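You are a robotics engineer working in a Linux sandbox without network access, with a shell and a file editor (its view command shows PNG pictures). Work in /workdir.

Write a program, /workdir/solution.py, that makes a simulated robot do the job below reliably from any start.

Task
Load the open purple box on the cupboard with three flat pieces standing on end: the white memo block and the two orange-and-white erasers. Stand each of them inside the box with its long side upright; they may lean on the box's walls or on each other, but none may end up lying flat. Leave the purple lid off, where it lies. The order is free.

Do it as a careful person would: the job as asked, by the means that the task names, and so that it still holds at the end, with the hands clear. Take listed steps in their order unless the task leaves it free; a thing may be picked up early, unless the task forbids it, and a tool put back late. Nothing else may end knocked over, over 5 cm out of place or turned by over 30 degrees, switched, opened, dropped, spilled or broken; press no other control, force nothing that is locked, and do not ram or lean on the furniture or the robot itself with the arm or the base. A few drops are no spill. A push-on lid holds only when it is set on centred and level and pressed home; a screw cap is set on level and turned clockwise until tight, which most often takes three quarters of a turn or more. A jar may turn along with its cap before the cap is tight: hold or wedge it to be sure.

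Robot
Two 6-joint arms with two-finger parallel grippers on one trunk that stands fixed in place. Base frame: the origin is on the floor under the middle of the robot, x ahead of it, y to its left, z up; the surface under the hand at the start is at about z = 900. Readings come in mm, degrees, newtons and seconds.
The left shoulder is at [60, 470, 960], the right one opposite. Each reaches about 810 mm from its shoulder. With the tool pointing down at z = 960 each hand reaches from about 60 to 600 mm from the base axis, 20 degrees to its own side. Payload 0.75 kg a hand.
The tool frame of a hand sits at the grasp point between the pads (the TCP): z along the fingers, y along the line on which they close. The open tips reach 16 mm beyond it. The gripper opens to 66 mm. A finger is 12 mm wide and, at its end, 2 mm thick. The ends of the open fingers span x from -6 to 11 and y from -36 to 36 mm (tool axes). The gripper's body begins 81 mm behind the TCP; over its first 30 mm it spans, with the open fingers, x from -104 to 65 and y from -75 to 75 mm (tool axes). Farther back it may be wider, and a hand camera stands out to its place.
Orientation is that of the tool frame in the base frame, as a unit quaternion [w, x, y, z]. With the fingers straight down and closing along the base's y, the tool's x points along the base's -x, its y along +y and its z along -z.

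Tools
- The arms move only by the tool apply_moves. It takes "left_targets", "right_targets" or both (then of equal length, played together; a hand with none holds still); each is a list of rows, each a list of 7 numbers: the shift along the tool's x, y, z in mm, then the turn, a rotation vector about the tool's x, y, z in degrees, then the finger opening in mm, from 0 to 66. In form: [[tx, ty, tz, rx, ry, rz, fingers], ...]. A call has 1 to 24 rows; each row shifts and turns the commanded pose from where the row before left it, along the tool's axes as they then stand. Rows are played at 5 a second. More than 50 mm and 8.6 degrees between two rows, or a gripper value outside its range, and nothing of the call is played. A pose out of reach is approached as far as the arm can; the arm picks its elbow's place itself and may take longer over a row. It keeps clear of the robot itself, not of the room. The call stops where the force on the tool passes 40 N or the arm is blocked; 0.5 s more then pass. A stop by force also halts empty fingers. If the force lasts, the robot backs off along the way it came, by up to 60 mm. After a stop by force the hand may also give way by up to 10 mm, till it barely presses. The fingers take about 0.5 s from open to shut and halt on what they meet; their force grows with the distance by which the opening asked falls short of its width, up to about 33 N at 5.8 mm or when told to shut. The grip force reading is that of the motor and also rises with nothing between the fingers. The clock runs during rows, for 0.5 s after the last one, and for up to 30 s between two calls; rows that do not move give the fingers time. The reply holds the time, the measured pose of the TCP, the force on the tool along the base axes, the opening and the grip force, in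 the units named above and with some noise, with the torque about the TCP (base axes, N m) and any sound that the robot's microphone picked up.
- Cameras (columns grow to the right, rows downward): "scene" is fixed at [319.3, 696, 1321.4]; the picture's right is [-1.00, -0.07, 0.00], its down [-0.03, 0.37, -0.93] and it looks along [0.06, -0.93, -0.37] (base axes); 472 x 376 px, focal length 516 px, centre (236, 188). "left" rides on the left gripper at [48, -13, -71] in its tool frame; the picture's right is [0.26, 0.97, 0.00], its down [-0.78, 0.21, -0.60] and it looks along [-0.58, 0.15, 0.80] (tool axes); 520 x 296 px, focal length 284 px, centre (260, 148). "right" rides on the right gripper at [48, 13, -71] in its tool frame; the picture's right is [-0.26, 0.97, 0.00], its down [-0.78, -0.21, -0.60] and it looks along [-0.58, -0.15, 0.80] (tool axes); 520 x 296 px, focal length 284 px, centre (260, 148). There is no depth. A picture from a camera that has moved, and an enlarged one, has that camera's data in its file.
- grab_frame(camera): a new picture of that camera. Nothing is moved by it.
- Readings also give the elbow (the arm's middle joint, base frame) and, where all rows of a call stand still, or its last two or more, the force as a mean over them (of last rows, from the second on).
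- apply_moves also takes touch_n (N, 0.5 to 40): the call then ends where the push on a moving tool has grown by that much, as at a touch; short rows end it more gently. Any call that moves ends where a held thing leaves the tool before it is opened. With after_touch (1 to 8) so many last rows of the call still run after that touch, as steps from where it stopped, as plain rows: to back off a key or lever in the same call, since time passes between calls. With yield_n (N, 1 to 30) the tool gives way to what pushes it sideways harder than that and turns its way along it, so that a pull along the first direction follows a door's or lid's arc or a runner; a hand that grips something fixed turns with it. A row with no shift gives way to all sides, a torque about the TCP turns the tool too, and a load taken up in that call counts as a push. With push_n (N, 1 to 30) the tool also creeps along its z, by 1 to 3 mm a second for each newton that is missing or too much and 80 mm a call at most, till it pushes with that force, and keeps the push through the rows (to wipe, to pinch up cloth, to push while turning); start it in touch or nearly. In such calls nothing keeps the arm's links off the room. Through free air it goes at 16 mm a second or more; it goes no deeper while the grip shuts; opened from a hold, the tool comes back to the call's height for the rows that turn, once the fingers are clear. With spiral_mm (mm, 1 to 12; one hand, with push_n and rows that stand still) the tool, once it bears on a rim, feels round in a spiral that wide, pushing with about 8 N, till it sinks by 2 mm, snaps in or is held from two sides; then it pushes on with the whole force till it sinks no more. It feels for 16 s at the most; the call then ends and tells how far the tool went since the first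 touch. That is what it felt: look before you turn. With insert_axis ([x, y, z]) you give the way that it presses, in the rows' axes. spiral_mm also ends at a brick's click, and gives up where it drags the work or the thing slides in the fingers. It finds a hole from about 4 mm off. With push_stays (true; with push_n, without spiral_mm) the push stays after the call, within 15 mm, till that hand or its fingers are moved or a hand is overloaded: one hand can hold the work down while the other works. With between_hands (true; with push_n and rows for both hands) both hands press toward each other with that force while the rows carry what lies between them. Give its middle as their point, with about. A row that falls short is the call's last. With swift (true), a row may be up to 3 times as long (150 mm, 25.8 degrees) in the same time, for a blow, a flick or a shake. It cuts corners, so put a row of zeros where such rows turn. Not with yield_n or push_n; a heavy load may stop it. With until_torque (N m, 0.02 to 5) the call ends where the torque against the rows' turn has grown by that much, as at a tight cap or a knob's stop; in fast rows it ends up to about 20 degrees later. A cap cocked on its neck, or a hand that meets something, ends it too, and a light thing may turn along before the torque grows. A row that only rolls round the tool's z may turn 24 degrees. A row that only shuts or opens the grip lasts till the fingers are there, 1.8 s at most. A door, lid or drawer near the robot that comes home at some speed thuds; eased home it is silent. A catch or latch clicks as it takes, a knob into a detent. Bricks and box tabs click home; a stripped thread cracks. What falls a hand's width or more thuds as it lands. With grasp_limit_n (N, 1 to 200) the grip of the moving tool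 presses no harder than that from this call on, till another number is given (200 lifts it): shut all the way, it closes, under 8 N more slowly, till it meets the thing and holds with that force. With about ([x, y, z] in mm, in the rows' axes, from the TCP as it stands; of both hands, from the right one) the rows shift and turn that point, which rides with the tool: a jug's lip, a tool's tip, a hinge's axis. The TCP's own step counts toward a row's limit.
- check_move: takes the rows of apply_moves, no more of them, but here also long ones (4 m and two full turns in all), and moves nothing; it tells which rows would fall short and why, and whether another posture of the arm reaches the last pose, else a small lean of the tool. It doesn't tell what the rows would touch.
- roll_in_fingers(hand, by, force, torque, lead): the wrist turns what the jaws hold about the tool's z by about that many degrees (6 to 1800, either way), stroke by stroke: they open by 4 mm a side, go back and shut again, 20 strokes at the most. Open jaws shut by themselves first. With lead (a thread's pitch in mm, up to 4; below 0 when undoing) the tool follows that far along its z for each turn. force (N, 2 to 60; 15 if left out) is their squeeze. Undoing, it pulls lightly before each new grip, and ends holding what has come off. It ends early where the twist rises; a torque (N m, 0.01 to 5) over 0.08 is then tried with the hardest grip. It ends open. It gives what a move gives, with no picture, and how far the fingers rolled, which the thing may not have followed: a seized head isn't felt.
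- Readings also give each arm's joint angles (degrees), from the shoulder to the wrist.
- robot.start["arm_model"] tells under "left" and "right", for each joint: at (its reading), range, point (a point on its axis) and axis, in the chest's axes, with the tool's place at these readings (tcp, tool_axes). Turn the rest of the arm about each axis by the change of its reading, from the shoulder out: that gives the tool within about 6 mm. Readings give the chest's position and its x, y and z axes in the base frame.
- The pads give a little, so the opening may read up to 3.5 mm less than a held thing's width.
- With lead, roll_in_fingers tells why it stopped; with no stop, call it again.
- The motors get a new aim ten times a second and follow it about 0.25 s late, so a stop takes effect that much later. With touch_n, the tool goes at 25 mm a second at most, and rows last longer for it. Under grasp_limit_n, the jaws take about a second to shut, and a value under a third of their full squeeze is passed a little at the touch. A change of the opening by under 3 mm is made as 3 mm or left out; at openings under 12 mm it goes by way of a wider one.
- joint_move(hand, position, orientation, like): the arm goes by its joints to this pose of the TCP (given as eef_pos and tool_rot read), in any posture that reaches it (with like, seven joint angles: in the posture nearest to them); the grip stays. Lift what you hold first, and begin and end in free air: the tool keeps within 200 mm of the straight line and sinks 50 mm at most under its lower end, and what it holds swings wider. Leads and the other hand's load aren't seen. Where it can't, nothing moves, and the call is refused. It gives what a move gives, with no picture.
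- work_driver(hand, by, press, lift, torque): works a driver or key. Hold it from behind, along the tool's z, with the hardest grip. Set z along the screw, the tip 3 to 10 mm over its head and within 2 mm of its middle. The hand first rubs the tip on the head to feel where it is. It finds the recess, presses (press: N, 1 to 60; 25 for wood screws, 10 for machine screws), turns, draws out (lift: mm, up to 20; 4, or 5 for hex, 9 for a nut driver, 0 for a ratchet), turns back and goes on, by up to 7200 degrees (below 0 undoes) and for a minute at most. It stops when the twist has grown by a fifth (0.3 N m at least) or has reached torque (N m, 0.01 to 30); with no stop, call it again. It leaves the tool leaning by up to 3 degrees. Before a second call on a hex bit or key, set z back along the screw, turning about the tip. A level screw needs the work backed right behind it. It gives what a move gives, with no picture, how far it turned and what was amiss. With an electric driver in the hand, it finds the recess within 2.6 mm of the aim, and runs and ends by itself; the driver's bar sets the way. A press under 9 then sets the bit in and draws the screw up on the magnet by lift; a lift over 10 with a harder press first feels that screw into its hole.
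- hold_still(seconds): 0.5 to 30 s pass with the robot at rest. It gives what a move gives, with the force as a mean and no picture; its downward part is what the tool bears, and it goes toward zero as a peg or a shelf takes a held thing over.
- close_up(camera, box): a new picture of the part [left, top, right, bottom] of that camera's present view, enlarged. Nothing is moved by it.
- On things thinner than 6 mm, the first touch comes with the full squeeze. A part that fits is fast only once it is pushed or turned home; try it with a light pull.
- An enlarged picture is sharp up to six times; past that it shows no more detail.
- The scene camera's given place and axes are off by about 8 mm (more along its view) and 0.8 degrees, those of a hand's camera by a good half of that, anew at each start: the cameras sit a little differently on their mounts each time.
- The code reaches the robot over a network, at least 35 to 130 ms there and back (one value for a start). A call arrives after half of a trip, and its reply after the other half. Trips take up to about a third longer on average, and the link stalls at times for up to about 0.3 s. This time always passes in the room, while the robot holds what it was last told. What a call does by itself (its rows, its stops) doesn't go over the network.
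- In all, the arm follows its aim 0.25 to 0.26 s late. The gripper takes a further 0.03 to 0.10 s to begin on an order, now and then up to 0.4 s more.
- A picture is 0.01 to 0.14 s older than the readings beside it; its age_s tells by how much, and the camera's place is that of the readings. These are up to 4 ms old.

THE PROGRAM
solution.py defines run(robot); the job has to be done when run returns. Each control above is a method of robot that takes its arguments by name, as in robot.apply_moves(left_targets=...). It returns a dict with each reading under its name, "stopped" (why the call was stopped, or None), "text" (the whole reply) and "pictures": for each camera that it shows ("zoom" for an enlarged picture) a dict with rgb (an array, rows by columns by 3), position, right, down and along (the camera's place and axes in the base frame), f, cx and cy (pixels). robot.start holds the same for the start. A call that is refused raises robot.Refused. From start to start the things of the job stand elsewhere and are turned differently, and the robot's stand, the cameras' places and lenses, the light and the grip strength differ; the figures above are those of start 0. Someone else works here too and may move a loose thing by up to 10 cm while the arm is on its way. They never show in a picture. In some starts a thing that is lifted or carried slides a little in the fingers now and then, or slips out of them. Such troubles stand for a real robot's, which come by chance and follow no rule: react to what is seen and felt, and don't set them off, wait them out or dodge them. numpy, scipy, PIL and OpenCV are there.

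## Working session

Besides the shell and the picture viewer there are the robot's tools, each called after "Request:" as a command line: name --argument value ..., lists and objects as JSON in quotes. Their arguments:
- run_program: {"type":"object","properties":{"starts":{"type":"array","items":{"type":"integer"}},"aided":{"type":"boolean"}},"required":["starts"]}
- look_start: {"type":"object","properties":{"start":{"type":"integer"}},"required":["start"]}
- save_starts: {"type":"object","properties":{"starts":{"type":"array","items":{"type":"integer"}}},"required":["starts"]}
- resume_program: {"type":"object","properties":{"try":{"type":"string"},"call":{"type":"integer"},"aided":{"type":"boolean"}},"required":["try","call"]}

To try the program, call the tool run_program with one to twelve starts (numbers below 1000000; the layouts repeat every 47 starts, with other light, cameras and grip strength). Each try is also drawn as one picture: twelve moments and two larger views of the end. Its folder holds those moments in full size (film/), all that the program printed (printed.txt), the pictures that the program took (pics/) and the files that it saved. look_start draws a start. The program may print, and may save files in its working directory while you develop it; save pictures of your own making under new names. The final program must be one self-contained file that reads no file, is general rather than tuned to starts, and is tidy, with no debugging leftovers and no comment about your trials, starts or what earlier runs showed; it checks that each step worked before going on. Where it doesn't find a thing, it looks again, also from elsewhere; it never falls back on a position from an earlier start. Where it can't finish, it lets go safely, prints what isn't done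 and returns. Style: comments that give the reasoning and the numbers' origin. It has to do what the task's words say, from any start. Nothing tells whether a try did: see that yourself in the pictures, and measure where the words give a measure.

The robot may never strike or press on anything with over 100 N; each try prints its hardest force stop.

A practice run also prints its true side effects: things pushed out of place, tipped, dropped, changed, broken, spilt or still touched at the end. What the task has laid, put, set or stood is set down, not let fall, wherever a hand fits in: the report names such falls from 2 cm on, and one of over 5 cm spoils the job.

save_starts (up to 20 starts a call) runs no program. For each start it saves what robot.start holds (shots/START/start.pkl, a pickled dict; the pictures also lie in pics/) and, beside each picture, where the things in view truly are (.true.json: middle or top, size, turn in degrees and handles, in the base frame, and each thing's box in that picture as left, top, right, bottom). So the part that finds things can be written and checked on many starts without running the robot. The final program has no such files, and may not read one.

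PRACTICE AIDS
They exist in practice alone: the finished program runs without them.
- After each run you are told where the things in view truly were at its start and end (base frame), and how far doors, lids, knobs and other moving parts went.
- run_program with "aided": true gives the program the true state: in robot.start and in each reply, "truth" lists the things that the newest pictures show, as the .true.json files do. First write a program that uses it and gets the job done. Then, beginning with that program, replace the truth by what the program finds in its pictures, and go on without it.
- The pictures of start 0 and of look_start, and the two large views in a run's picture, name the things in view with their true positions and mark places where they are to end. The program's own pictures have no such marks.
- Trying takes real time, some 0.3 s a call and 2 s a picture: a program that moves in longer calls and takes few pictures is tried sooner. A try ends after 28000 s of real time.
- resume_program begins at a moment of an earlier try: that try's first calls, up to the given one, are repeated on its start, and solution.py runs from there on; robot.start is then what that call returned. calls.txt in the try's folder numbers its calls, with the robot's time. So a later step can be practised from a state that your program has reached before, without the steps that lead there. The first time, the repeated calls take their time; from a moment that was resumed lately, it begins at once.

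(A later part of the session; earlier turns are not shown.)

```bash
cd /workdir; cat src/f_plan.py
```

```text
# ----------------------------------------------------------------------------------- planning

def edge_points(corners, spacing):
    """Points along the twelve edges of a solid whose eight corners are in cuboid()'s order."""
    pairs = [(i, i | bit) for i in range(8) for bit in (1, 2, 4) if not i & bit]
    return np.vstack([np.linspace(corners[i], corners[j], int(np.linalg.norm(corners[i] - corners[j]) / spacing) + 2)
                      for i, j in pairs])


# The gripper's body, the hand camera and the bracket opposite it, as boxes in the tool frame:
# from the robot's description and the scene camera's pictures.
BODY = np.vstack([edge_points(cuboid(np.subtract(high, low)) + np.add(high, low) / 2, 15) for low, high in [
    ((-40, -75, -140), (40, 75, -81)), ((-25, -64, -81), (25, 64, -50)),
    ((35, -32, -100), (65, 32, -60)), ((-108, -25, -120), (-40, 25, -96))]])
FLAT_THINGS = 15        # the body keeps above whatever lies flat on the cupboard


def distance_to(points, thing):
    """How far points are from a thing, below 0 inside it; the box counts with its walls only."""
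    own = np.abs(carry(inverse(thing.pose), points))
    beyond = own - thing.kind.size / 2
    if thing.kind is BOX:
        corner = beyond[:, :2] + BOX_CORNER
        outside = np.linalg.norm(np.maximum(corner, 0), axis=1) + np.minimum(corner.max(1), 0) - BOX_CORNER
        beyond = np.c_[np.abs(outside + BOX_WALL / 2) - BOX_WALL / 2, beyond[:, 2]]
    return np.linalg.norm(np.maximum(beyond, 0), axis=1) + np.minimum(beyond.max(1), 0)


def clearance(tools, opening, things, load=None):
    """The least room that the hand at these poses has, in mm; the body must leave 4 mm more.
    load is (kind, pose in the tool frame) of what it holds."""
    parts = [edge_points(finger(side, opening)[:8], 4) for side in (-1, 1)]
    if load:
        parts.append(carry(load[1], edge_points(cuboid(load[0].size), 4)))
    points = np.vstack([BODY, *parts])
    allowance = np.tile(np.where(np.arange(len(points)) < len(BODY), 4, 0), len(tools))
    points = np.vstack([carry(tool, points) for tool in tools])
    room = [points[allowance > 0, 2].min() - TABLE - FLAT_THINGS]
    return min(room + [(distance_to(points, thing) - allowance).min() for thing in things])


def cheapest(plans):
    return min((plan for plan in plans if plan), key=lambda plan: plan.cost, default=None)


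def way_through(*poses):
    return [poses[0]] + [way for start, end in zip(poses, poses[1:]) for way in between(start, end, 10, 10)]


def grasp_frame(kind, end, tilt):
    """The tool in the frame of a lying piece.  end (1 or -1) is the side along x that will be its
    foot; the fingers point that way and pinch the other end."""
    s, c = np.sin(tilt * DEG), np.cos(tilt * DEG)
    # The tip's edge runs from (x, z) = (-1, 16) to (8.9, 16).  Its second corner stays 1.5 mm over
    # the cupboard.  Its first reaches so far along the piece, and will be just below the box's rim
    # with an eraser, and above the erasers with the memo block.
    bite = 17 if kind is MEMO else 14
    place = (end * (bite - kind.size[0] / 2 - 16 * s - c), 0, 1.5 + 16 * c + 8.9 * s - kind.size[2] / 2)
    return tool_pose(place, 0 if end > 0 else 180, tilt)


def open_for(kind):
    return min(WIDE, kind.size[1] + 16)


def release_for(kind):
    return min(WIDE, kind.size[1] + 8)


def strain(joints):
    """A cost for postures that are hard to steer: a stretched elbow or a straight wrist."""
    return max(0, 45 - joints[2]) / 8 + max(0, 14 - abs(joints[4])) / 4


# The way to a piece on the cupboard and back: tool poses from which it is seen, just over it,
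# round it, and clear of everything with it.
Pick = namedtuple("Pick", "arm end tilt look over grasp lifted cost")


def plan_pick(arm, kind, place, end, tilt, things, margin=1):
    grasp = place @ grasp_frame(kind, end, tilt)
    over = shifted(grasp, (0, 0, kind.size[2] + 6) - 8 * grasp[:3, 2] * (1, 1, 0))
    joints = [arm.solve(tool, 5 + 7 * margin) for tool in (grasp, over)]
    if joints[0] is None or joints[1] is None:
        return None
    # The camera is underneath and sees the piece best from farther back along the fingers.
    look = arm.within_reach(shifted(grasp, (0, 0, 10) - 70 * grasp[:3, 2]))
    lifted = arm.within_reach(shifted(over, (0, 0, 100)))
    if look is None or lifted is None or np.linalg.norm((look - over)[:2, 3]) > 75:
        return None
    room = min(clearance(way_through(lifted, look, over, grasp), open_for(kind), things),
               clearance(way_through(over, lifted), kind.size[1], things, (kind, inverse(grasp) @ place)))
    if room < 1.5 + 2 * margin:
        return None
    return Pick(arm, end, tilt, look, over, grasp, lifted, strain(joints[1]) + arm.doubt(grasp) + max(0, 10 - room) / 4)


def upright(kind, end, heading, lean):
    """A piece on its foot at the origin, the face it lay on towards heading and leaning that way."""
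    rotation = rot_z(heading) @ rot_y(lean) @ rot_y(90) @ np.diag([1, -1, -1]) @ rot_z(0 if end > 0 else 180)
    return pose(rotation, (0, 0, -(kind.hull @ rotation[2]).min()))


Stand = namedtuple("Stand", "place heading cost")


def stands(kind, end, box, others):
    """Places in the box for a piece.  It stands by itself, but is safest as far ahead as there is
    room, with a wall or a neighbour right behind it."""
    floor = carry(box.pose, np.array([0, 0, BOX_FLOOR - BOX.size[2] / 2]))
    ahead = np.arange(-38, 55.)
    found = []
    # An eraser topples at 7.6 degrees and the memo block at 9.8; any error had best be to the wall.
    for skew, lean in itertools.product(range(0, 360, 5), (0, 2 if kind is MEMO else 3.5)):
        heading = wrapped(bearing(box.pose[:, 0]) + skew)
        if abs(heading) > 95:
            continue
        place, axes = upright(kind, end, heading, lean), rot_z(heading)
        points = carry(place, edge_points(cuboid(kind.size), 8))
        for aside in ((-12, -6, 0, 6, 12) if kind is MEMO else (-22, -18, -9, 0, 9, 18, 22)):
            shifts = floor + axes[:, 1] * aside + axes[:, 0] * ahead[:, None]
            moved = (points + shifts[:, None]).reshape(-1, 3)
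            room = np.min([distance_to(moved, thing) for thing in [box] + others], 0).reshape(len(ahead), -1).min(1)
            inside = np.abs(carry(inverse(box.pose), shifts)[:, :2]).max(1) < BOX.size[0] / 2
            free = inside & (room > 4)
            # Square to a wall is best; an eraser keeps to one side to leave room for the other.
            cost = abs(wrapped(skew, 90)) / 25 + abs(abs(aside) - (0 if kind is MEMO else 18)) / 6 + (lean == 0)
            for last in np.flatnonzero(free[:-1] & ~free[1:]):
                for at in [last] if lean else itertools.takewhile(lambda at: free[at], range(last, -1, -6)):
                    # An eraser in the near half would be in the way of the memo block.
                    hinders = 0 if kind is MEMO else max(0, 5 - ahead[at]) / 5
                    found.append(Stand(shifted(place, shifts[at]), heading, cost + hinders - ahead[at] / 15))
    return found


# The way into the box: tool poses short of it, with the piece's foot over the rim, with the piece
# set down, and risen off it.
Put = namedtuple("Put", "arm stand ready entry down off cost")


def plan_put(arm, kind, hold, stand, things, margin=1):
    down, bend = stand.place @ inverse(hold), 5 + 7 * margin
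    joints = arm.solve(down, bend)
    if joints is None:
        return None
    forward = rot_z(stand.heading)[:, 0]
    rise = np.array([0, 0, BOX.size[2] - BOX_FLOOR + 13])
    # The fingers leave upwards: should one brush the piece, it does not pull it over.
    off = arm.within_reach(shifted(down, (0, 0, 22)), bend)
    ready = arm.within_reach(shifted(down, rise + (0, 0, 20) - 75 * forward))
    # Coming down at a slant keeps the piece off the far wall and asks less reach of the arm.
    for setback in (12, 24, 36, 48) if off is not None and ready is not None else ():
        entry = shifted(down, rise - setback * forward)
        way = way_through(ready, entry, down)
        if any(arm.solve(tool, bend) is None for tool in way):
            continue
        room = clearance(way_through(down, off, entry), release_for(kind), things)
        if min(room, clearance(way, kind.size[1], things, (kind, hold))) < 1 + 1.5 * margin:
            return None
        return Put(arm, stand, ready, entry, down, off, stand.cost + strain(joints) + arm.doubt(down) + max(0, 9 - room) / 2)
    return None


def best_put(arm, kind, hold, options, things):
    """The cheapest way into the box; those that promise most are checked first."""
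    ranked, tool = [], inverse(hold)
    for stand in options:
        joints = arm.solve(stand.place @ tool, 12)
        if joints is not None:
            ranked.append((stand.cost + strain(joints), stand))
    best = None
    for least, stand in sorted(ranked, key=lambda entry: entry[0])[:80]:
        if best and best.cost < least + .3:
            break
        best = cheapest([best, plan_put(arm, kind, hold, stand, things)])
    return best


# The fingertips at a piece that they can't grasp: hooked behind it, or else pressed on its top.
Touch = namedtuple("Touch", "arm opening tool hooked cost")


def touches(arm, piece):
    """The Touches that the arm can reach."""
    size, middle = piece.kind.size, piece.pose[:3, 3]

    def tips_at(heading, tilt, ahead, height):
        """The lower corner of the fingertips so far ahead of the middle and above the cupboard."""
        frame = tool_pose(middle + rot_z(heading) @ (ahead, 0, height - size[2] / 2), heading, tilt)
        return frame @ pose(place=(-8.9, 0, -16))

    found = []
    for tilt in (10, 20, 30, 35, 40, 45):
        # Hooked tips pass 4 mm over the wood.  The fingers' undersides, which taper by 11 degrees,
        # meet the piece's upper edge; the wider they are spread, the less it can turn.
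        behind = 5 + (size[2] - 4) * np.tan((tilt + 11) * DEG)
        for side, spread in itertools.product(range(4), (.7, .35)):
            tool = tips_at(bearing(piece.pose[:, 0]) + 90 * side, tilt, size[side % 2] / 2 + behind, 4)
            found.append(Touch(arm, spread * size[1 - side % 2], tool, True, tilt / 20 - 2 * spread))
    # Pressed tips grip little better than the wood, so they slide off if they start near the edge.
    # Leant by 45 degrees they do not grip at all, so 40 is a last resort.
    for tilt, aside, ahead in itertools.product((10, 20, 30, 35, 40), (0, -25, 25, -50, 50), (.25, 0, -.25)):
        tool = tips_at(bearing(middle - arm.shoulder) + aside, tilt, ahead * size[1], size[2])
        found.append(Touch(arm, size[1] / 3, tool, False, 4 - 4 * ahead + abs(aside) / 50 + (tilt > 35)))
    postures = [(touch, arm.solve(shifted(touch.tool, (0, 0, 15)), 10)) for touch in found]
    return [touch._replace(cost=touch.cost + strain(joints) + arm.doubt(touch.tool))
            for touch, joints in postures if joints is not None]


# A stroke that slides a piece along the cupboard: tool poses from which it is seen, over the
# stroke, at its start and end, and clear of everything; and where the piece is expected then.
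Draw = namedtuple("Draw", "arm opening look over start finish clear place cost")


def plan_draw(touch, piece, shift, things, chart):
    arm, opening, start, hooked, cost = touch
    forward = rot_z(bearing(start[:, 2]))[:, 0]
    # Friction keeps a piece on hooked fingers that pull up to some 25 degrees askew.
    askew = abs(wrapped(bearing(-shift) - bearing(forward))) if hooked else 0
    tips = carry(start, np.vstack([finger(side, opening)[:4] for side in (-1, 1)]))
    if askew > 25 or (hooked and not chart.is_bare(np.vstack([tips, tips + shift]))):
        return None
    over, finish = shifted(start, (0, 0, piece.kind.size[2] + 2)), shifted(start, shift)
    look = arm.within_reach(pose(start[:3, :3], piece.pose[:3, 3] - 75 * forward + (0, 0, 75)))
    clear = arm.within_reach(shifted(finish, (0, 0, 90)), 12)
    if look is None or clear is None or any(arm.solve(tool, 10) is None for tool in (over, finish)):
        return None
    room = clearance(way_through(look, over, start, finish, clear), opening, things)
    if room < 3:
        return None
    # Sent 7 mm too deep, the arm presses with as many newtons, and the piece follows half the way.
    press = (0, 0, 0 if hooked else -7)
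    return Draw(arm, opening, look, over, shifted(start, press), shifted(finish, press), clear,
                shifted(piece.pose, shift if hooked else shift / 2), cost + askew / 30 + max(0, 10 - room) / 4)


# Taking a piece up, and laying it down again where there is a direct way from.
Relay = namedtuple("Relay", "pick lay cost")


class Options:
    """Ways to bring one piece into the box, or nearer to that, as things now are."""

    def __init__(self, arms, piece, box, things):
        self.arms, self.piece, self.kind, self.things = arms, piece, piece.kind, things
        standing = [thing for thing in things if thing.standing]
        places = functools.cache(lambda end: stands(self.kind, end, box, standing))
        self.put = functools.cache(lambda arm, end, tilt: best_put(
            arm, self.kind, inverse(grasp_frame(self.kind, end, tilt)), places(end), [box] + standing))

    def pick(self, place, arm, end, tilt):
        return plan_pick(arm, self.kind, place, end, tilt, self.things)

    def any_picks(self, place):
        """All grasps at place, the easiest first."""
        picks = [self.pick(place, *grasp) for grasp in itertools.product(self.arms, (1, -1), range(0, 50, 5))]
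        return sorted(filter(None, picks), key=lambda pick: pick.cost + abs(pick.tilt - 20) / 20)

    def onward(self, arm, end, tilt):
        """The cost of standing the piece in the box with this grasp; infinite if it can't be done."""
        put = self.put(arm, end, tilt)
        if put is None:
            return np.inf
        # A piece that sags in the fingers is held as if it had been taken with more tilt.
        sagged = self.put(arm, end, tilt + 10)
        return .7 * put.cost + .3 * (sagged.cost if sagged else put.cost + 8) + abs(tilt - 33) / 10

    def direct(self, place):
        """The best grasp at place with which the same arm can stand the piece in the box."""
        picks = [self.pick(place, *grasp) for grasp in itertools.product(self.arms, (1, -1), range(20, 50, 5))]
        plans = [pick._replace(cost=pick.cost + self.onward(pick.arm, pick.end, pick.tilt)) for pick in picks if pick]
        return cheapest(plan for plan in plans if plan.cost < np.inf)

    def relay(self, chart):
        """The best Relay, or None."""
        picks = self.any_picks(self.piece.pose)
        onward = [(self.onward(*grasp), grasp) for grasp in itertools.product(self.arms, (1, -1), (25, 30, 35, 40))]
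        onward = sorted((entry for entry in onward if entry[0] < np.inf), key=lambda entry: entry[0])
        if not picks or not onward:
            return None
        spots = np.array(list(itertools.product(*(np.arange(low, high, 30) for low, high in AREA.T))))
        efforts = np.linalg.norm(spots - self.piece.pose[:2, 3], axis=1) / 200
        best, least = None, np.inf
        for index, yaw in itertools.product(np.argsort(efforts), range(0, 360, 20)):
            if efforts[index] + picks[0].cost + onward[0][0] >= least:
                break
            place = lying(self.kind, *spots[index], yaw)
            if not chart.is_bare(carry(place, cuboid(self.kind.size + 36))):
                continue
            lays = ((pick, self.pick(place, pick.arm, pick.end, pick.tilt)) for pick in picks[:8])
            pick, lay = next((pair for pair in lays if pair[1]), (None, None))
            for cost, grasp in onward if lay else []:
                cost += efforts[index] + pick.cost + lay.cost
                again = cost < least and self.pick(place, *grasp)
                if again and cost + again.cost < least:
                    least = cost + again.cost
                    best = Relay(pick, lay, least)
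        return best

    def draw(self, chart):
        """The best way to draw the piece towards where it can be grasped, or None."""
        piece, stuck = self.piece, not self.any_picks(self.piece.pose)
        ways = sorted((touch for arm in self.arms for touch in touches(arm, piece)), key=lambda touch: touch.cost)
        outline, best = carry(piece.pose, cuboid(self.kind.size + 12)), None
        for angle in np.arange(0, 360, 22.5):
            for distance in range(40, 170, 20):
                shift = rot_z(bearing(piece.pose[:, 0]) + angle)[:, 0] * distance
                swept = carry(piece.pose, edge_points(cuboid(self.kind.size), 6)) + np.linspace(shift / 4, shift, 8)[:, None]
                if (not chart.is_bare(np.vstack([outline, outline + shift]))
                        or min(distance_to(swept.reshape(-1, 3), thing).min() for thing in self.things) < 5):
                    break
                onward, extra = self.direct(shifted(piece.pose, shift)), distance / 60
                if stuck and not onward:        # from there it will have to be laid elsewhere first
                    onward, extra = cheapest(self.any_picks(shifted(piece.pose, shift))), extra + 6
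                for touch in ways if onward else []:
                    if best and touch.cost + onward.cost + extra > best.cost:
                        break
                    plan = plan_draw(touch, piece, shift, self.things, chart)
                    best = cheapest([best, plan and plan._replace(cost=plan.cost + onward.cost + extra)])
        return best
```

```bash
cd /workdir; kill -- -$(cat /tmp/bash_jobs.1000/f7638d6b1143/pid) 2>/dev/null; pkill -f t5.py; wc -l dev/t5.out; grep -cE 'FAIL |Error' dev/t5.out; cat src/a_head.py src/b_shapes.py src/d_arm.py
```

```text
54 dev/t5.out
0
"""Stand the memo block and the two erasers on end in the open purple box.

A piece that lies flat is pinched across its width near one end, with the hand leaning towards
the other end.  Rolled over by half a turn and leant a little further, the same grasp holds the
piece upright, and the fingers stay above the box's rim while it is set down.

The joint readings are off by some degrees, so each arm is first calibrated by looking at the box
from several postures, and every grasp and placing is aimed from a fresh, close picture.

Lengths are in mm and angles in degrees.  A pose is a 4 x 4 matrix, in the base frame unless its
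name or description says otherwise.
"""
import functools
import itertools
from collections import namedtuple

import cv2
import numpy as np
from scipy.spatial.transform import Rotation

TABLE = 900.0           # height of the cupboard's top, from the robot's description
AREA = np.array([(250, -400), (800, 450)])      # corners of what the arms can reach at that height
DEG = np.pi / 180


class Trouble(Exception):
    """A step did not work; the message says what was seen or felt."""


class Overload(Trouble):
    """A move was stopped by the force reading."""


# ----------------------------------------------------------------------------------- geometry

def rot_y(angle):
    c, s = np.cos(angle * DEG), np.sin(angle * DEG)
    return np.array([[c, 0, s], [0, 1, 0], [-s, 0, c]])


def rot_z(angle):
    c, s = np.cos(angle * DEG), np.sin(angle * DEG)
    return np.array([[c, -s, 0], [s, c, 0], [0, 0, 1]])


def turn(vector):
    return Rotation.from_rotvec(vector, degrees=True).as_matrix()


def turn_vector(rotation):
    return Rotation.from_matrix(rotation).as_rotvec(degrees=True)


def pose(rotation=np.eye(3), place=(0, 0, 0)):
    matrix = np.eye(4)
    matrix[:3, :3], matrix[:3, 3] = rotation, place
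    return matrix


def inverse(frame):
    return pose(frame[:3, :3].T, -frame[:3, :3].T @ frame[:3, 3])


def carry(frame, points):
    """Points given in the frame, in the axes that the frame itself is given in."""
    return points @ frame[:3, :3].T + frame[:3, 3]


def shifted(frame, shift):
    return pose(frame[:3, :3], frame[:3, 3] + shift)


def nudged(frame, change):
    """The frame shifted by change[:3] and turned about its own origin by change[3:]."""
    return pose(turn(change[3:]) @ frame[:3, :3], frame[:3, 3] + change[:3])


def difference(frame, start):
    """The change that nudges start onto frame."""
    return np.r_[frame[:3, 3] - start[:3, 3], turn_vector(frame[:3, :3] @ start[:3, :3].T)]


def both_blocks(rotation):
    """Turns a change (shift and turn) into other axes."""
    return np.kron(np.eye(2), rotation)


def bearing(vector):
    return np.arctan2(vector[1], vector[0]) / DEG


def wrapped(angle, period=360):
    return (angle + period / 2) % period - period / 2


def ramp(value, zero, one):
    return np.clip((value - zero) / (one - zero), 0, 1)


def tool_pose(place, heading, tilt, roll=0):
    """Fingers down, then leant by tilt to point along heading; the camera is underneath at
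    roll 0 and on top at roll 180."""
    return pose(rot_z(heading) @ rot_y(180 - tilt) @ rot_z(roll), place)


# ------------------------------------------------------------------------------------- shapes
# Sizes were measured by fitting these models to enlarged pictures.  The frame of a thing sits in
# its middle, with x along its length and z across its thickness (the box's: upwards).

def rounded_rectangle(width, depth, radius, steps=4):
    arc = np.linspace(0, np.pi / 2, steps)
    corners = [(1, 1), (-1, 1), (-1, -1), (1, -1)]
    return np.vstack([np.c_[x * (width / 2 - radius) + radius * np.cos(arc + i * np.pi / 2),
                            y * (depth / 2 - radius) + radius * np.sin(arc + i * np.pi / 2)]
                      for i, (x, y) in enumerate(corners)])


def layers(*rings):
    """Corner points of a solid from (outline, height) pairs."""
    return np.vstack([np.c_[ring, np.full(len(ring), height)] for ring, height in rings])


def cuboid(size):
    return np.array(list(itertools.product((-.5, .5), repeat=3))) * size


def rounded_cuboid(size, radius):
    length, width, thickness = size
    rings = []
    for end, angle in itertools.product((-1, 1), (0, 45 * DEG, 90 * DEG)):
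        inset = radius * (1 - np.cos(angle))
        rings.append((rounded_rectangle(length - 2 * inset, width - 2 * inset, radius - inset + .01, 3),
                      end * (thickness / 2 - radius + radius * np.sin(angle))))
    return layers(*rings)


# size: the bounding box; hull: corner points; colour: of the hull's outline;
# symmetry: the turn about z after which it looks the same; sleeve: a band round it, or None.
Kind = namedtuple("Kind", "name size hull colour symmetry sleeve")
Sleeve = namedtuple("Sleeve", "section start end")

BOX_WALL, BOX_FLOOR, BOX_CORNER = 3.0, 4.0, 7.7
BOX = Kind("box", np.array([100, 102, 58.5]),
           layers((rounded_rectangle(100, 102, BOX_CORNER), 29.25), (rounded_rectangle(100, 102, BOX_CORNER), -24.35),
                  (rounded_rectangle(97.1, 99.1, 6.2), -27.8), (rounded_rectangle(90.2, 92.2, 2.8), -29.25)),
           "purple", 180, None)
MEMO = Kind("memo block", np.array([82, 58, 14.2]), cuboid([82, 58, 14.2]), "white", 180, None)
ERASER = Kind("eraser", np.array([61.6, 22, 11.6]), rounded_cuboid([61.6, 21.6, 11.2], 1.5), "white", 360,
              Sleeve(np.array([(11, 5.8), (-11, 5.8), (-11, -5.8), (11, -5.8)]), -29.3, 8.3))
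# A dropped eraser may come to rest on its narrow side.
ERASER_ON_EDGE = ERASER._replace(size=ERASER.size[[0, 2, 1]], hull=ERASER.hull[:, [0, 2, 1]],
                                 sleeve=ERASER.sleeve._replace(section=ERASER.sleeve.section[::-1, ::-1]))


def lying(kind, x, y, yaw):
    return pose(rot_z(yaw), (x, y, TABLE + kind.size[2] / 2))


def finger(side, opening):
    """Corner points of a finger in the tool frame, as the hand camera shows it: a wedge."""
    sections = [(16, (-1.05, 8.9), (0, 1.8)), (-30, (-17.2, 18.1), (4.3, 21.9)),
                (-50, (-24.2, 22.1), (6.2, 30.6))]
    return np.array([(x, side * (opening / 2 + y), z) for z, xs, ys in sections for x in xs for y in ys])


# ---------------------------------------------------------------------------------------- arm

# Links and joint ranges from robot.start["arm_model"].  The joints are waist, shoulder, elbow,
# forearm roll, wrist pitch and wrist roll, with the signs made alike for both arms.
UPPER_ARM, FOREARM, HAND = np.array([59.55, 0, 300]), 300.0, 200.0
LOWEST = np.array([-175, -104, 2, -175, 5, -175])      # the wrist is kept bent one way, so it never flips
HIGHEST = np.array([175, 70, 178, 175, 126, 175])
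STRAIGHT = np.arctan2(UPPER_ARM[0], UPPER_ARM[2]) / DEG       # the elbow's angle at full stretch
STRETCHED = 55                                                # under this, friction can read as over 30 N
WIDE = 66.0                                                   # the fingers' full opening


def friction_lag(reach):
    """Measured less commanded angle of each joint after it has risen, and after it has fallen, as
    measured on these arms; the shoulder's grows with the wrist's level distance from it."""
    return (np.array([-.16, .002 * reach - .7, -.05, -.25, -.2, -.4]),
            np.array([.16, .0045 * reach + .25, .85, .25, .4, .15]))


def between(start, end, step, angle):
    """Poses along the straight way from start (left out) to end."""
    change = difference(end, start)
    count = int(max(np.linalg.norm(change[:3]) / step, np.linalg.norm(change[3:]) / angle)) + 1
    return [nudged(start, change * (i + 1) / count) for i in range(count)]


class Arm:
    """One arm with its camera.  Poses going in and out are true ones, as far as calibrated."""

    def __init__(self, robot, name):
        self.robot, self.name = robot, name
        self.side = 1 if name == "left" else -1
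        self.signs = np.array([-self.side, 1, 1, -self.side, 1, -self.side])
        self.shoulder = np.add(robot.start["chest position"], robot.start["arm_model"][name]["point"][1])
        # What calibration finds: joint offsets, the shoulder's shift, the tool's shift and turn.
        self.errors = np.zeros(15)
        self.lag_errors = np.zeros((2, 6))
        self.read(robot.start)
        self.assume(self.joints)
        self.opening = WIDE
        self.reported_mount = inverse(self.chain(self.joints)[0]) @ camera_frame(robot.start["pictures"][name])
        self.mount = self.reported_mount
        self.calibrated = False
        self.failed = []          # poses at which the handling went wrong

    # kinematics

    def chain(self, joints):
        """The tool's pose, and how it changes with each joint (6 x 6), for an ideal arm."""
        waist = rot_z(joints[0])
        upper = waist @ rot_y(joints[1])
        fore = upper @ rot_y(joints[2])
        rolled = fore @ rot_z(joints[3])
        hand = rolled @ rot_y(joints[4]) @ rot_z(joints[5])
        elbow = self.shoulder + upper @ UPPER_ARM
        wrist = elbow + fore[:, 2] * FOREARM
        tip = wrist + hand[:, 2] * HAND
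        axes = np.array([waist[:, 2], waist[:, 1], waist[:, 1], fore[:, 2], rolled[:, 1], hand[:, 2]])
        pivots = np.array([self.shoulder, self.shoulder, elbow, wrist, wrist, wrist])
        return pose(hand, tip), np.c_[np.cross(axes, tip - pivots) * DEG, axes].T

    def tool(self, joints=None):
        """The true pose of the tool at these readings, or now."""
        ideal = self.chain((self.joints if joints is None else joints) + self.errors[:6])[0]
        return shifted(ideal, self.errors[6:9]) @ nudged(np.eye(4), self.errors[9:])

    def solve(self, target, bend=8):
        """The readings at which the tool is at target, with the elbow bent by at least so much and
        the other joints off their stops; None if there are none."""
        ideal = shifted(target @ inverse(nudged(np.eye(4), self.errors[9:])), -self.errors[6:9])
        wrist = ideal[:3, 3] - HAND * ideal[:3, 2] - self.shoulder
        upper = np.linalg.norm(UPPER_ARM)
        cosine = (wrist @ wrist - upper ** 2 - FOREARM ** 2) / (2 * upper * FOREARM)
        if not -1 < cosine < np.cos(bend * DEG):
            return None
        elbow = np.arccos(cosine)
        shoulder = (np.arctan2(np.hypot(*wrist[:2]), wrist[2])
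                    - np.arctan2(FOREARM * np.sin(elbow), upper + FOREARM * cosine))
        hand = (rot_z(bearing(wrist)) @ rot_y((shoulder + elbow) / DEG)).T @ ideal[:3, :3]
        joints = np.array([bearing(wrist), shoulder / DEG - STRAIGHT, elbow / DEG + STRAIGHT, bearing(hand[:, 2]),
                           np.arccos(np.clip(hand[2, 2], -1, 1)) / DEG, bearing(hand[2] * [-1, 1, 1])])
        joints = wrapped(joints - self.errors[:6])
        return joints if (joints > LOWEST + 2).all() and (joints < HIGHEST - 2).all() else None

    def inward(self, tool):
        """The level direction from the wrist to the shoulder."""
        return -rot_z(bearing(tool[:3, 3] - HAND * tool[:3, 2] - self.shoulder))[:, 0]

    def within_reach(self, target, bend=20):
        """Target, drawn towards the shoulder as far as it takes to reach it; or None."""
        poses = (shifted(target, self.inward(target) * distance) for distance in range(0, 200, 3))
        return next((near for near in poses if self.solve(near, bend) is not None), None)

    def doubt(self, tool):
        """A cost for going where something has gone wrong before."""
        return 3 * sum(np.linalg.norm(difference(tool, other)) < 20 for other in self.failed)

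    def refined(self, joints, reported):
        """Joint readings come to .1 degree, a millimetre at the tool; its pose tells more."""
        ideal, slope = self.chain(joints)
        weights = np.array([10, 10, 10, 8, 8, 8])
        slope, miss = slope * weights[:, None], difference(reported, ideal) * weights
        return joints + np.linalg.solve(slope.T @ slope + 100 * np.eye(6), slope.T @ miss)

    # moving

    def read(self, reply):
        w, x, y, z = reply[self.name + "_tool_rot"]
        reported = pose(Rotation.from_quat([x, y, z, w]).as_matrix(), reply[self.name + "_eef_pos"])
        self.joints = self.refined(np.delete(reply[self.name + "_joint angles"], 2) * self.signs, reported)
        self.width = reply[self.name + "_opening"]

    def assume(self, command):
        """Notes the joint angles that the robot is taken to be commanding; rows count from there."""
        self.command, self.aim = command, self.chain(command)[0]

    def take(self, reply):
        """Reads the reply to a move.  After a stop the robot commands a pose that it has measured."""
        self.read(reply)
        if reply["stopped"]:
            self.assume(self.joints)
            raise (Overload if "force" in reply["stopped"] else Trouble)(f"the {self.name} arm {reply['stopped']}")

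    def expected_lag(self, joints):
        reach = np.linalg.norm(UPPER_ARM) * np.sin((joints[1] + STRAIGHT) * DEG) + FOREARM * np.sin(sum(joints[1:3]) * DEG)
        return np.array(friction_lag(reach)) + self.lag_errors

    def send(self, commands, **options):
        """Plays commanded joint angles as rows, split to stay under the limits of a row."""
        poses, rows = [self.chain(self.command)[0]], []
        for command in commands:
            poses += between(poses[-1], self.chain(command)[0], 45, 8)
        for target in poses[1:]:
            # Rows count to a tenth only, so what is rounded off is carried over to the next.
            step = inverse(self.aim) @ target
            row = np.r_[step[:3, 3], turn_vector(step[:3, :3])].round(1)
            self.aim = self.aim @ pose(turn(row[3:]), row[:3])
            rows.append([*row.tolist(), self.opening])
        self.command = commands[-1]
        for first in range(0, len(rows), 24):
            self.take(self.robot.apply_moves(**{self.name + "_targets": rows[first:first + 24]}, **options))

    def lead(self, path, free=False):
        """Takes the joints through path, each command leading by the joint's friction lag, and returns
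        the last of these.  If the hand ends free of any touch, what it is left short of improves them."""
        lag, last, commands = self.joints - self.command, self.joints, []
        runs = np.zeros(6)        # how far each joint has gone since it last turned back
        for joints in path:
            change = np.where(np.abs(joints - last) > .02, joints - last, 0)
            ahead = np.select([change > 0, change < 0], self.expected_lag(joints), lag)
            if not commands:
                commands.append(last - lag - .8 * (ahead - lag))     # take up the slack first
            commands.append(joints - ahead)
            runs = np.where(change * runs < 0, change, runs + change)
            lag, last = ahead, joints
        self.send(commands)
        if free:
            # A Kalman step.  The robot's own aim scatters from move to move by .35 mm and .12
            # degrees, which is a degree at a stretched elbow; a lag is known to .35 degrees.
            driven = np.flatnonzero(np.abs(runs) > .25)
            scatter = (np.linalg.inv(self.chain(self.joints)[1]) * np.repeat([.35, .12], 3))[driven]
            gain = np.linalg.inv(np.eye(len(driven)) + scatter @ scatter.T / .35 ** 2)
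            self.lag_errors[(runs[driven] < 0).astype(int), driven] += gain @ (self.joints - last)[driven]
            self.lag_errors = np.clip(self.lag_errors, -1, 1)
        return lag

    def lift(self, joints):
        """To a degree above both these joints and the present ones, at shoulder and elbow."""
        change = np.minimum(self.joints - joints, 0)[1:3] - 1
        return self.lead([joints + np.r_[0, change, 0, -change.sum(), 0]])

    def inch(self, path):
        """Goes on along path after a stop.  While the arm is stretched, shoulder and elbow first
        both rise and then both sink at each step, so that their friction reads as some 10 N only."""
        path = path[np.argmin(np.abs(path - self.joints).sum(1)):]
        # The arm has sagged since the robot took its new command; a lift shows where that lies.
        lag = self.lift(self.joints)
        self.assume(self.joints - lag)
        for joints in path:
            if min(joints[2], self.joints[2]) < STRETCHED:
                self.lift(joints)
            self.lead([joints])
            if np.linalg.norm((self.tool() - self.tool(joints))[:3, 3]) > 25:
                raise Trouble(f"the {self.name} hand has met something")

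    def follow(self, path, free=True):
        """Like lead.  But when a stretched elbow turns against the shoulder, their friction alone
        can read as the 40 N that stop a move, so such a stop is not taken for a collision at once."""
        for stops in itertools.count():
            try:
                return self.inch(path) if stops else self.lead(path, free)
            except Overload:
                if self.joints[2] > STRETCHED or stops == 3:
                    raise

    def move(self, target, step=15, free=True):
        """In a straight line, by step mm a row."""
        path = [None] if target is None else [self.solve(way, 3) for way in between(self.tool(), target, step, step / 3)]
        path = [joints for joints in path[:-1] if joints is not None] + path[-1:]
        if path[-1] is None or np.abs(np.diff([self.joints] + path, axis=0)).max() > 45:
            raise Trouble(f"a straight way is out of the {self.name} arm's reach")
        self.follow(path, free)

    def settle(self, target, level, height):
        """Corrects until the readings put the tool within so many mm of target, level and in
        height; returns whether that came to less than three times as much."""
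        for tries in itertools.count():
            left = np.linalg.norm((self.tool() - target)[:3, 3] / (level, level, height))
            if left < 1 + tries / 4 or tries == 5:
                return left < 3
            # The joints slide true only when all of them move, so each try takes a short run-up.
            self.move(shifted(target, 3 * self.inward(target) + (0, 0, 5)), 4)
            self.move(target, 4)

    def swing(self, joints):
        """By the joints, for long ways in free air."""
        count = int(np.abs(joints - self.joints).max() / 5) + 2
        self.follow(np.linspace(self.joints, joints, count)[1:])

    def jump(self, joints):
        """The robot's own joint move, which also brings its command and ours back into step."""
        rising, falling = self.expected_lag(joints)
        command = joints - np.where(joints > self.joints, rising, falling)
        target = self.chain(command)[0]
        try:
            reply = self.robot.joint_move(
                hand=self.name, position=target[:3, 3].tolist(),
                orientation=np.roll(Rotation.from_matrix(target[:3, :3]).as_quat(), 1).tolist(),
                like=np.insert(command * self.signs, 2, 0).tolist())
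            self.assume(command)
            self.take(reply)
            self.send([command])       # a still row lets the arm come to rest
        except (self.robot.Refused, Overload) as refusal:
            if isinstance(refusal, Overload) and self.joints[2] > STRETCHED:
                raise
            self.swing(joints)

    def rest(self):
        """Reads the arm afresh, once all has come to rest."""
        self.read(self.robot.hold_still(seconds=1))

    def grip(self, opening, **options):
        self.opening = float(opening)
        self.send([self.command] * 3, **options)

    # seeing

    def picture(self, whole=None, around=None):
        """A new picture; given the whole view and pixels in it, an enlarged one of these."""
        if whole is None:
            shot = self.robot.grab_frame(camera=self.name)["pictures"][self.name]
        else:
            size = np.array(whole.hidden.shape[::-1])
            low, high = np.clip(around.min(0) - 6, 0, size), np.clip(around.max(0) + 6, 0, size)
            half = size / 2 * np.clip(((high - low) / size).max(), 1 / 6, 1)     # sharp up to six times
            middle = np.clip((low + high) / 2, half, size - half)
            box = np.r_[middle - half, middle + half].round(1).tolist()
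            shot = self.robot.close_up(camera=self.name, box=box)["pictures"]["zoom"]
        picture = Picture(shot, None if whole is None else whole.cast)
        picture.joints = self.refined(self.joints, camera_frame(shot) @ inverse(self.reported_mount))
        picture.camera = self.tool(picture.joints) @ self.mount
        return picture

    def hide_fingers(self, picture):
        for side in (-1, 1):
            picture.hide(carry(inverse(self.mount), finger(side, self.width)))
```

```bash
cd /workdir; cat src/c_vision.py
```

```text
# ------------------------------------------------------------------------------------- vision

def camera_frame(shot):
    """The camera's pose as the robot reports it (x right, y down, z along the view)."""
    left, _, right = np.linalg.svd(np.array([shot["right"], shot["down"], shot["along"]]).T)
    return pose(left @ right, shot["position"])


def sample(image, pixels):
    return cv2.remap(image, pixels[..., 0].astype(np.float32), pixels[..., 1].astype(np.float32),
                     cv2.INTER_LINEAR, borderMode=cv2.BORDER_REPLICATE)


def fill_hull(mask, pixels, value=1):
    hull = cv2.convexHull(np.clip(pixels, -9000, 9000).astype(np.float32))
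    cv2.fillConvexPoly(mask, np.round(hull * 8).astype(np.int32), value, shift=3)


def chroma(rgb):
    """Red and blue against green, as logarithms, which shadows hardly change; and brightness."""
    smooth = cv2.GaussianBlur(rgb, (0, 0), .8)
    logs = np.log(smooth + 4)
    return logs[..., 0] - logs[..., 1], logs[..., 2] - logs[..., 1], smooth.max(2)


class Picture:
    """A picture with a map (0 to 1) for each colour of the job, and of what is hidden."""

    WOOD = np.array([.16, -.33])    # chroma of the cupboard under neutral light

    def __init__(self, shot, cast=None):
        self.rgb = shot["rgb"].astype(np.float32)
        self.focal = shot["f"]
        self.centre = np.array([shot["cx"], shot["cy"]]) - .5
        self.hidden = np.zeros(self.rgb.shape[:2], np.float32)
        self.joints = self.camera = None      # the arm's joints and the camera's pose, set by the arm
        red, blue, value = chroma(self.rgb)
        # The wood tells the camera's colour cast and exposure.
        wood = (red > .04) & (red < .33) & (blue < -.18) & (blue > -.55) & (value > 50)
        enough = wood.sum() > 2000
        if cast is None:
            cast = np.array([np.median(red[wood]), np.median(blue[wood])]) - self.WOOD if enough else np.zeros(2)
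        self.cast = cast
        red, blue = red - cast[0], blue - cast[1]
        value = value / (np.median(value[wood]) if enough else 100)
        # White reads (-.06, -.02), orange (.65, -1.3), purple (.25, .38); shadowed white leans
        # halfway to the wood.  The fingers are under .4 of the wood's brightness.
        maps = dict(white=ramp(blue - red, -.5, -.2) * ramp(red + blue, .45, .2) * ramp(value, .15, .28),
                    orange=ramp(red - blue, .75, 1.3) * ramp(red, .25, .45),
                    purple=ramp(red + blue, 0, .4) * ramp(blue, -.15, .1),
                    wood=ramp(red - blue, .2, .35) * ramp(red - blue, 1.1, .9) * ramp(red, .02, .08),
                    dark=ramp(value, .62, .38))
        maps["bright"] = maps["white"] * ramp(value, .55, .8)    # the memo's top, unlike grey things
        self.colour = {name: image.astype(np.float32) for name, image in maps.items()}

    def project(self, points):
        """Pixels of points given in the camera's frame."""
        return points[..., :2] / np.maximum(points[..., 2:], 1) * self.focal + self.centre

    def inside(self, pixels, margin=0):
        return ((pixels >= margin) & (pixels <= np.array(self.hidden.shape[::-1]) - 1 - margin)).all(-1)

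    def shows(self, points):
        """The share of a convex solid's outline (camera's frame) that is in view and not hidden."""
        pixels = self.project(silhouette(self, points)[0])
        return (self.inside(pixels, 4) & (sample(self.hidden, pixels[None])[0] < .5)).mean()

    def lacks(self, colour, points):
        """Whether much of what is in view of a convex solid (camera's frame) is not of its colour."""
        mask = np.zeros(self.hidden.shape, np.uint8)
        fill_hull(mask, self.project(points))
        shown = self.colour[colour][mask > self.hidden]
        return len(shown) > 1000 and shown.mean() < .7

    def hide(self, points, margin=2, window=None):
        """Marks what a convex solid (camera's frame) covers, but for a window in it."""
        mask = np.zeros(self.hidden.shape, np.uint8)
        fill_hull(mask, self.project(points))
        if window is not None:
            fill_hull(mask, self.project(window), 0)
        self.hidden = np.maximum(self.hidden, cv2.dilate(mask, np.ones((2 * margin + 1,) * 2, np.uint8)))


def along_edges(picture, starts, ends, inner):
    """Points every few pixels along edges (camera's frame), with the picture's normals that point
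    away from the pixel inner."""
    first, last = picture.project(starts), picture.project(ends)
    lengths = np.linalg.norm(last - first, axis=1) + 1e-9
    normals = (last - first)[:, ::-1] * [1, -1] / lengths[:, None]
    normals *= np.sign(((first - inner) * normals).sum(1))[:, None]
    total = np.r_[0, np.cumsum(lengths)]
    marks = np.arange(1, total[-1], max(4, total[-1] / 600))
    edge = np.searchsorted(total, marks, "right") - 1
    share = ((marks - total[edge]) / lengths[edge])[:, None]
    near, far = starts[edge], ends[edge]
    share = share / far[:, 2:] / ((1 - share) / near[:, 2:] + share / far[:, 2:])   # perspective
    return near + share * (far - near), normals[edge]


def silhouette(picture, points):
    pixels = picture.project(points)
    ring = points[cv2.convexHull(pixels.astype(np.float32), returnPoints=False).ravel()]
    return along_edges(picture, ring, np.roll(ring, -1, 0), pixels.mean(0))


def outlines(picture, kind, seen):
    """(colour, points, normals) of each outline that the thing shows at the pose seen."""
    points, normals = silhouette(picture, carry(seen, kind.hull))
    if kind.sleeve is None:
        return [(kind.colour, points, normals)]
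    section, start, end = kind.sleeve
    along = carry(inverse(seen), points)[:, 0]
    bare = (along < start - .5) | (along > end + 1)
    found = [(kind.colour, points[bare], normals[bare])]
    # The sleeve's outline is the border of those of its faces that look towards the camera.
    count = len(section)
    rings = [carry(seen, np.c_[np.full(count, x), section]) for x in (start, end)]
    step = np.roll(section, -1, 0) - section
    facing = ((inverse(seen)[1:3, 3] - section) * step[:, ::-1] * [1, -1]).sum(1) > 0
    faces, rims = np.flatnonzero(facing), np.flatnonzero(facing != np.roll(facing, 1))
    if len(faces):
        starts = np.vstack([rings[0][faces], rings[1][faces], rings[0][rims]])
        ends = np.vstack([rings[0][(faces + 1) % count], rings[1][(faces + 1) % count], rings[1][rims]])
        found.append(("orange", *along_edges(picture, starts, ends, picture.project(starts).mean(0))))
    return found


def find_edges(picture, colour, points, normals, reach):
    """Where the colour ends, within reach pixels along each normal.  Returns the places, which of
    them were found, and which could have been (in view and not hidden)."""
    pixels = picture.project(points)
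    steps = np.arange(-reach - 3, reach + 4.)
    lines = pixels[:, None] + normals[:, None] * steps[:, None]
    at = np.arange(3, len(steps) - 3)

    def fall(profile):
        sums = np.cumsum(np.concatenate([0 * profile[:, :1], profile], 1), 1)
        return (sums[:, at] - sums[:, at - 3] - sums[:, at + 4] + sums[:, at + 1]) / 3

    # Plain contrast counts too where the colour goes on, as before the grey wall; and anywhere near
    # the outline, since a shadowed face takes on the wood's hue.
    shade = sample(picture.colour[colour], lines)
    logs = np.log(sum(sample(picture.rgb, lines + aside * normals[:, None, ::-1] * [1, -1]) for aside in (-2, 0, 2)) + 24)
    change = np.linalg.norm(fall(logs), axis=2)
    drop = fall(shade) + .45 * np.maximum(ramp(change, .03, .16) * shade[:, -3:].mean(1, keepdims=True),
                                          ramp(change, .05, .25) * (reach <= 4))
    best = np.argmax(drop * (1 - .3 * (steps[at] / (reach + .1)) ** 2), 1)
    edges = pixels + normals * steps[at][best][:, None]
    # To a fraction of a pixel: how much of a short line across the edge has the inner colour.
    across = np.arange(-3.5, 3.6, .5)[:, None]
    for _ in range(2):
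        line = sample(picture.rgb, edges[:, None] + normals[:, None] * across)
        outer = line[:, -3:].mean(1)
        contrast = line[:, :3].mean(1) - outer
        strength = (contrast ** 2).sum(1) + 1e-6
        share = np.clip(((line[:, 2:-2] - outer[:, None]) * contrast[:, None]).sum(2) / strength[:, None], -.2, 1.2)
        edges = edges + normals * np.clip((share.mean(1) - .5) * 5.5, -1.5, 1.5)[:, None]

    def in_view(places):
        covered = sample(picture.hidden, places[:, None] + normals[:, None] * across[::7]).max(1)
        return picture.inside(places, 4) & (covered < .5)

    visible = in_view(pixels)
    return edges, visible & in_view(edges) & (drop[np.arange(len(best)), best] > .35) & (strength > 80), visible


# seen: the thing's pose in the camera's frame; weight: the inverse covariance of a change of it;
# match: the share of its visible outline that lies on an edge; shown: the share that is visible.
Fit = namedtuple("Fit", "seen weight match shown")


def fit_outline(picture, trace, guess, spread, reaches):
    """Moves the outlines trace(pose) onto the picture's edges, narrowing the search pass by pass.
    spread is the covariance of the guess.  Returns None if hardly any edge is found."""
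    seen, prior = guess, np.linalg.inv(spread)
    for reach in reaches:
        parts = [(points, normals, *find_edges(picture, colour, points, normals, reach))
                 for colour, points, normals in trace(seen) if len(points)]
        if not parts:
            return None
        points, normals, edges, found, visible = (np.concatenate(column) for column in zip(*parts))
        if found.sum() < 8:
            return None
        own, normals, edges = carry(inverse(seen), points[found]), normals[found], edges[found]
        for _ in range(3):
            points = carry(seen, own)
            miss = ((edges - picture.project(points)) * normals).sum(1)
            depth = points[:, 2:]
            slope = np.c_[normals, -(normals * points[:, :2]).sum(1) / depth[:, 0]] * picture.focal / depth
            slope = np.c_[slope, np.cross(points - seen[:3, 3], slope) * DEG]
            # An edge point is good to .3 px, but neighbours err alike: count twenty at the most.
            trust = min(1, 20 / len(miss)) / .3 ** 2 / (1 + (miss / max(.5, reach / 4)) ** 2)
            weight = slope.T @ (slope * trust[:, None])
            seen = nudged(seen, np.linalg.solve(weight + prior, slope.T @ (trust * miss) - prior @ difference(seen, guess)))
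    # On an edge means within a pixel, or within the .3 mm to which the models are true.
    on_edge = np.abs(miss) < max(1, .3 * picture.focal / np.median(depth))
    return Fit(seen, weight, on_edge.sum() / visible.sum(), visible.mean())


def fit_thing(picture, kind, guess, spread, slack):
    """Fits a thing whose guessed outline may be up to slack mm off."""
    first = np.clip(slack * picture.focal / guess[2, 3], 3, 40)
    reaches = np.round(np.geomspace(first, 2, 7)).astype(int)
    return fit_outline(picture, lambda seen: outlines(picture, kind, seen), guess, spread, [reaches[0], *reaches])


def fit_mount(picture, mount, opening):
    """The camera's pose in the tool frame, from where the fingertips are in its picture."""
    def trace(tool):
        for side in (-1, 1):
            points, normals = silhouette(picture, carry(tool, finger(side, opening)))
            tip = carry(inverse(tool), points)[:, 2] > -18      # farther back the wedge is not true
            yield "dark", points[tip], normals[tip]

    # The description gives about 4 mm and half a degree for the mount's error.
    fit = fit_outline(picture, trace, inverse(mount), np.diag([3, 3, 3, .5, .5, .5]) ** 2, (25, 20, 12, 8, 5, 3, 3, 2))
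    return inverse(fit.seen) if fit and fit.match > .5 else None


class Overhead:
    """A picture redrawn on a level plane as seen from above, where a thing has one size everywhere."""

    def __init__(self, picture, height, low, high, cell):
        self.picture, self.height, self.low, self.cell = picture, height, np.array(low, float), cell
        xs, ys = np.meshgrid(*(np.arange(a, b, cell) for a, b in zip(low, high)))
        points = carry(inverse(picture.camera), np.dstack([xs, ys, np.full(xs.shape, height)]))
        self.pixels = picture.project(points)
        self.known = (picture.inside(self.pixels) & (points[..., 2] > 20)
                      & (sample(picture.hidden, self.pixels) < .5))

    def colour(self, name, unknown):
        return np.where(self.known, sample(self.picture.colour[name], self.pixels), unknown).astype(np.float32)

    def cells(self, points):
        """Where points appear on the plane, looking from the camera."""
        eye = self.picture.camera[:3, 3]
        rays = points - eye
        return (eye[:2] + rays[:, :2] * (self.height - eye[2]) / np.minimum(rays[:, 2:], -1) - self.low) / self.cell

    def scores(self, kind, place):
        """How well the thing, looking as it would at place, fits each cell: (score, yaw) maps.
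        The score is the share of its colours inside its outline less that just outside."""
        middle = self.cells(lying(kind, *place, 0)[None, :3, 3])[0]
        solids = [(self.colour("bright" if kind is MEMO else kind.colour, .4), kind.hull)]
        if kind.sleeve:
            section, start, end = kind.sleeve
            solids.append((self.colour("orange", .4), layers((section, start), (section, end))[:, [2, 0, 1]]))
        yaws, maps = np.arange(0, 90 if kind is BOX else kind.symmetry, 10), []
        for yaw in yaws:
            drawn = [self.cells(carry(lying(kind, *place, yaw), points)) - middle for _, points in solids]
            half = min(int(np.abs(drawn[0]).max()) + 4, 60)
            stencil = np.zeros((2 * half + 1,) * 2, np.uint8)
            for label, cells in enumerate(drawn, 1):
                fill_hull(stencil, cells + half, label)
            border = (cv2.dilate(stencil, np.ones((5, 5), np.uint8)) > 0) & (stencil == 0)
            border = border / max(border.sum(), 1)
            maps.append(sum(cv2.filter2D(colour, -1, (stencil == label) / np.count_nonzero(stencil) - border,
                                         borderType=cv2.BORDER_REPLICATE)
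                            for label, (colour, _) in enumerate(solids, 1)))
        return np.max(maps, 0), yaws[np.argmax(maps, 0)]


def search(picture, kind, low, high):
    """Poses between the corners low and high where the thing may lie on the cupboard, best first."""
    height, length = TABLE + kind.size[2] / 2, kind.size[0]
    cell = length / 25
    plan = Overhead(picture, height, np.subtract(low, length), np.add(high, length), cell)
    if not plan.known.any():
        return []
    score, _ = plan.scores(kind, plan.low + np.argwhere(plan.known).mean(0)[::-1] * cell)
    found = []
    for _ in range(4):
        _, best, _, spot = cv2.minMaxLoc(score)
        if best < .25:
            break
        cv2.circle(score, spot, 12, -1, -1)
        # How much of its sides a thing shows depends on where it is, so score it again there.
        place = plan.low + np.array(spot) * cell
        near = Overhead(picture, height, place - 1.8 * length, place + 1.8 * length, cell)
        local, yaws = near.scores(kind, place)
        around = np.zeros(local.shape, np.uint8)
        cv2.circle(around, (len(local) // 2,) * 2, 10, 1, -1)
        _, best, _, spot = cv2.minMaxLoc(local, around)
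        place = near.low + np.array(spot) * cell
        if best > .35 and all(np.linalg.norm(place - other[:2, 3]) > kind.size[1] for _, other in found):
            found.append((best, lying(kind, *place, yaws[spot[::-1]])))
    return [place for _, place in sorted(found, key=lambda entry: -entry[0])]


class Chart:
    """Where the cupboard's top is bare wood, by the vote of several pictures."""

    CELL = 3

    def __init__(self, pictures):
        plans = [Overhead(picture, TABLE, *AREA, self.CELL) for picture in pictures]
        wood, views = sum(plan.colour("wood", 0) for plan in plans), sum(plan.known for plan in plans)
        self.bare = cv2.medianBlur((wood > .6 * np.maximum(views, 1)).astype(np.uint8), 5)

    def clear_under(self, piece):
        """The wood that a piece and its shadow hide is bare once it is gone."""
        corners = carry(piece.pose, cuboid(piece.kind.size + 24))
        fill_hull(self.bare, (corners[:, :2] - AREA[0]) / self.CELL)

    def refuges(self, place):
        """Shifts from place, the best first, to where a piece could fall without harm: it may
        tumble a hand's width, and should neither go over an edge nor land on anything."""
        _, labels = cv2.connectedComponents(self.bare)
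        top = np.zeros_like(self.bare)
        if labels.any():
            fill_hull(top, np.argwhere(labels == np.bincount(labels[labels > 0]).argmax())[:, ::-1])
        shifts = np.array(list(itertools.product(range(-160, 161, 20), range(-160, 161, 20), [0])))
        cells = (place + shifts)[None, :, :2] - AREA[0]
        inside, room = (sample(cv2.distanceTransform(mask, cv2.DIST_L2, 3), cells / self.CELL)[0] * self.CELL
                        for mask in (top, self.bare))
        worth = np.minimum(inside, 150) + np.minimum(room, 70) / 2 - np.linalg.norm(shifts, axis=1) / 4
        order = np.argsort(-worth)
        return shifts[order[:np.flatnonzero(~shifts[order].any(1))[0]]]      # those better than staying

    def is_bare(self, points):
        """Whether all under the hull of these points is."""
        cells = (points[:, :2] - AREA[0]) / self.CELL
        mask = np.zeros_like(self.bare)
        fill_hull(mask, cells)
        return (cells > 0).all() and (cells < self.bare.shape[::-1]).all() and self.bare[mask > 0].all()
```

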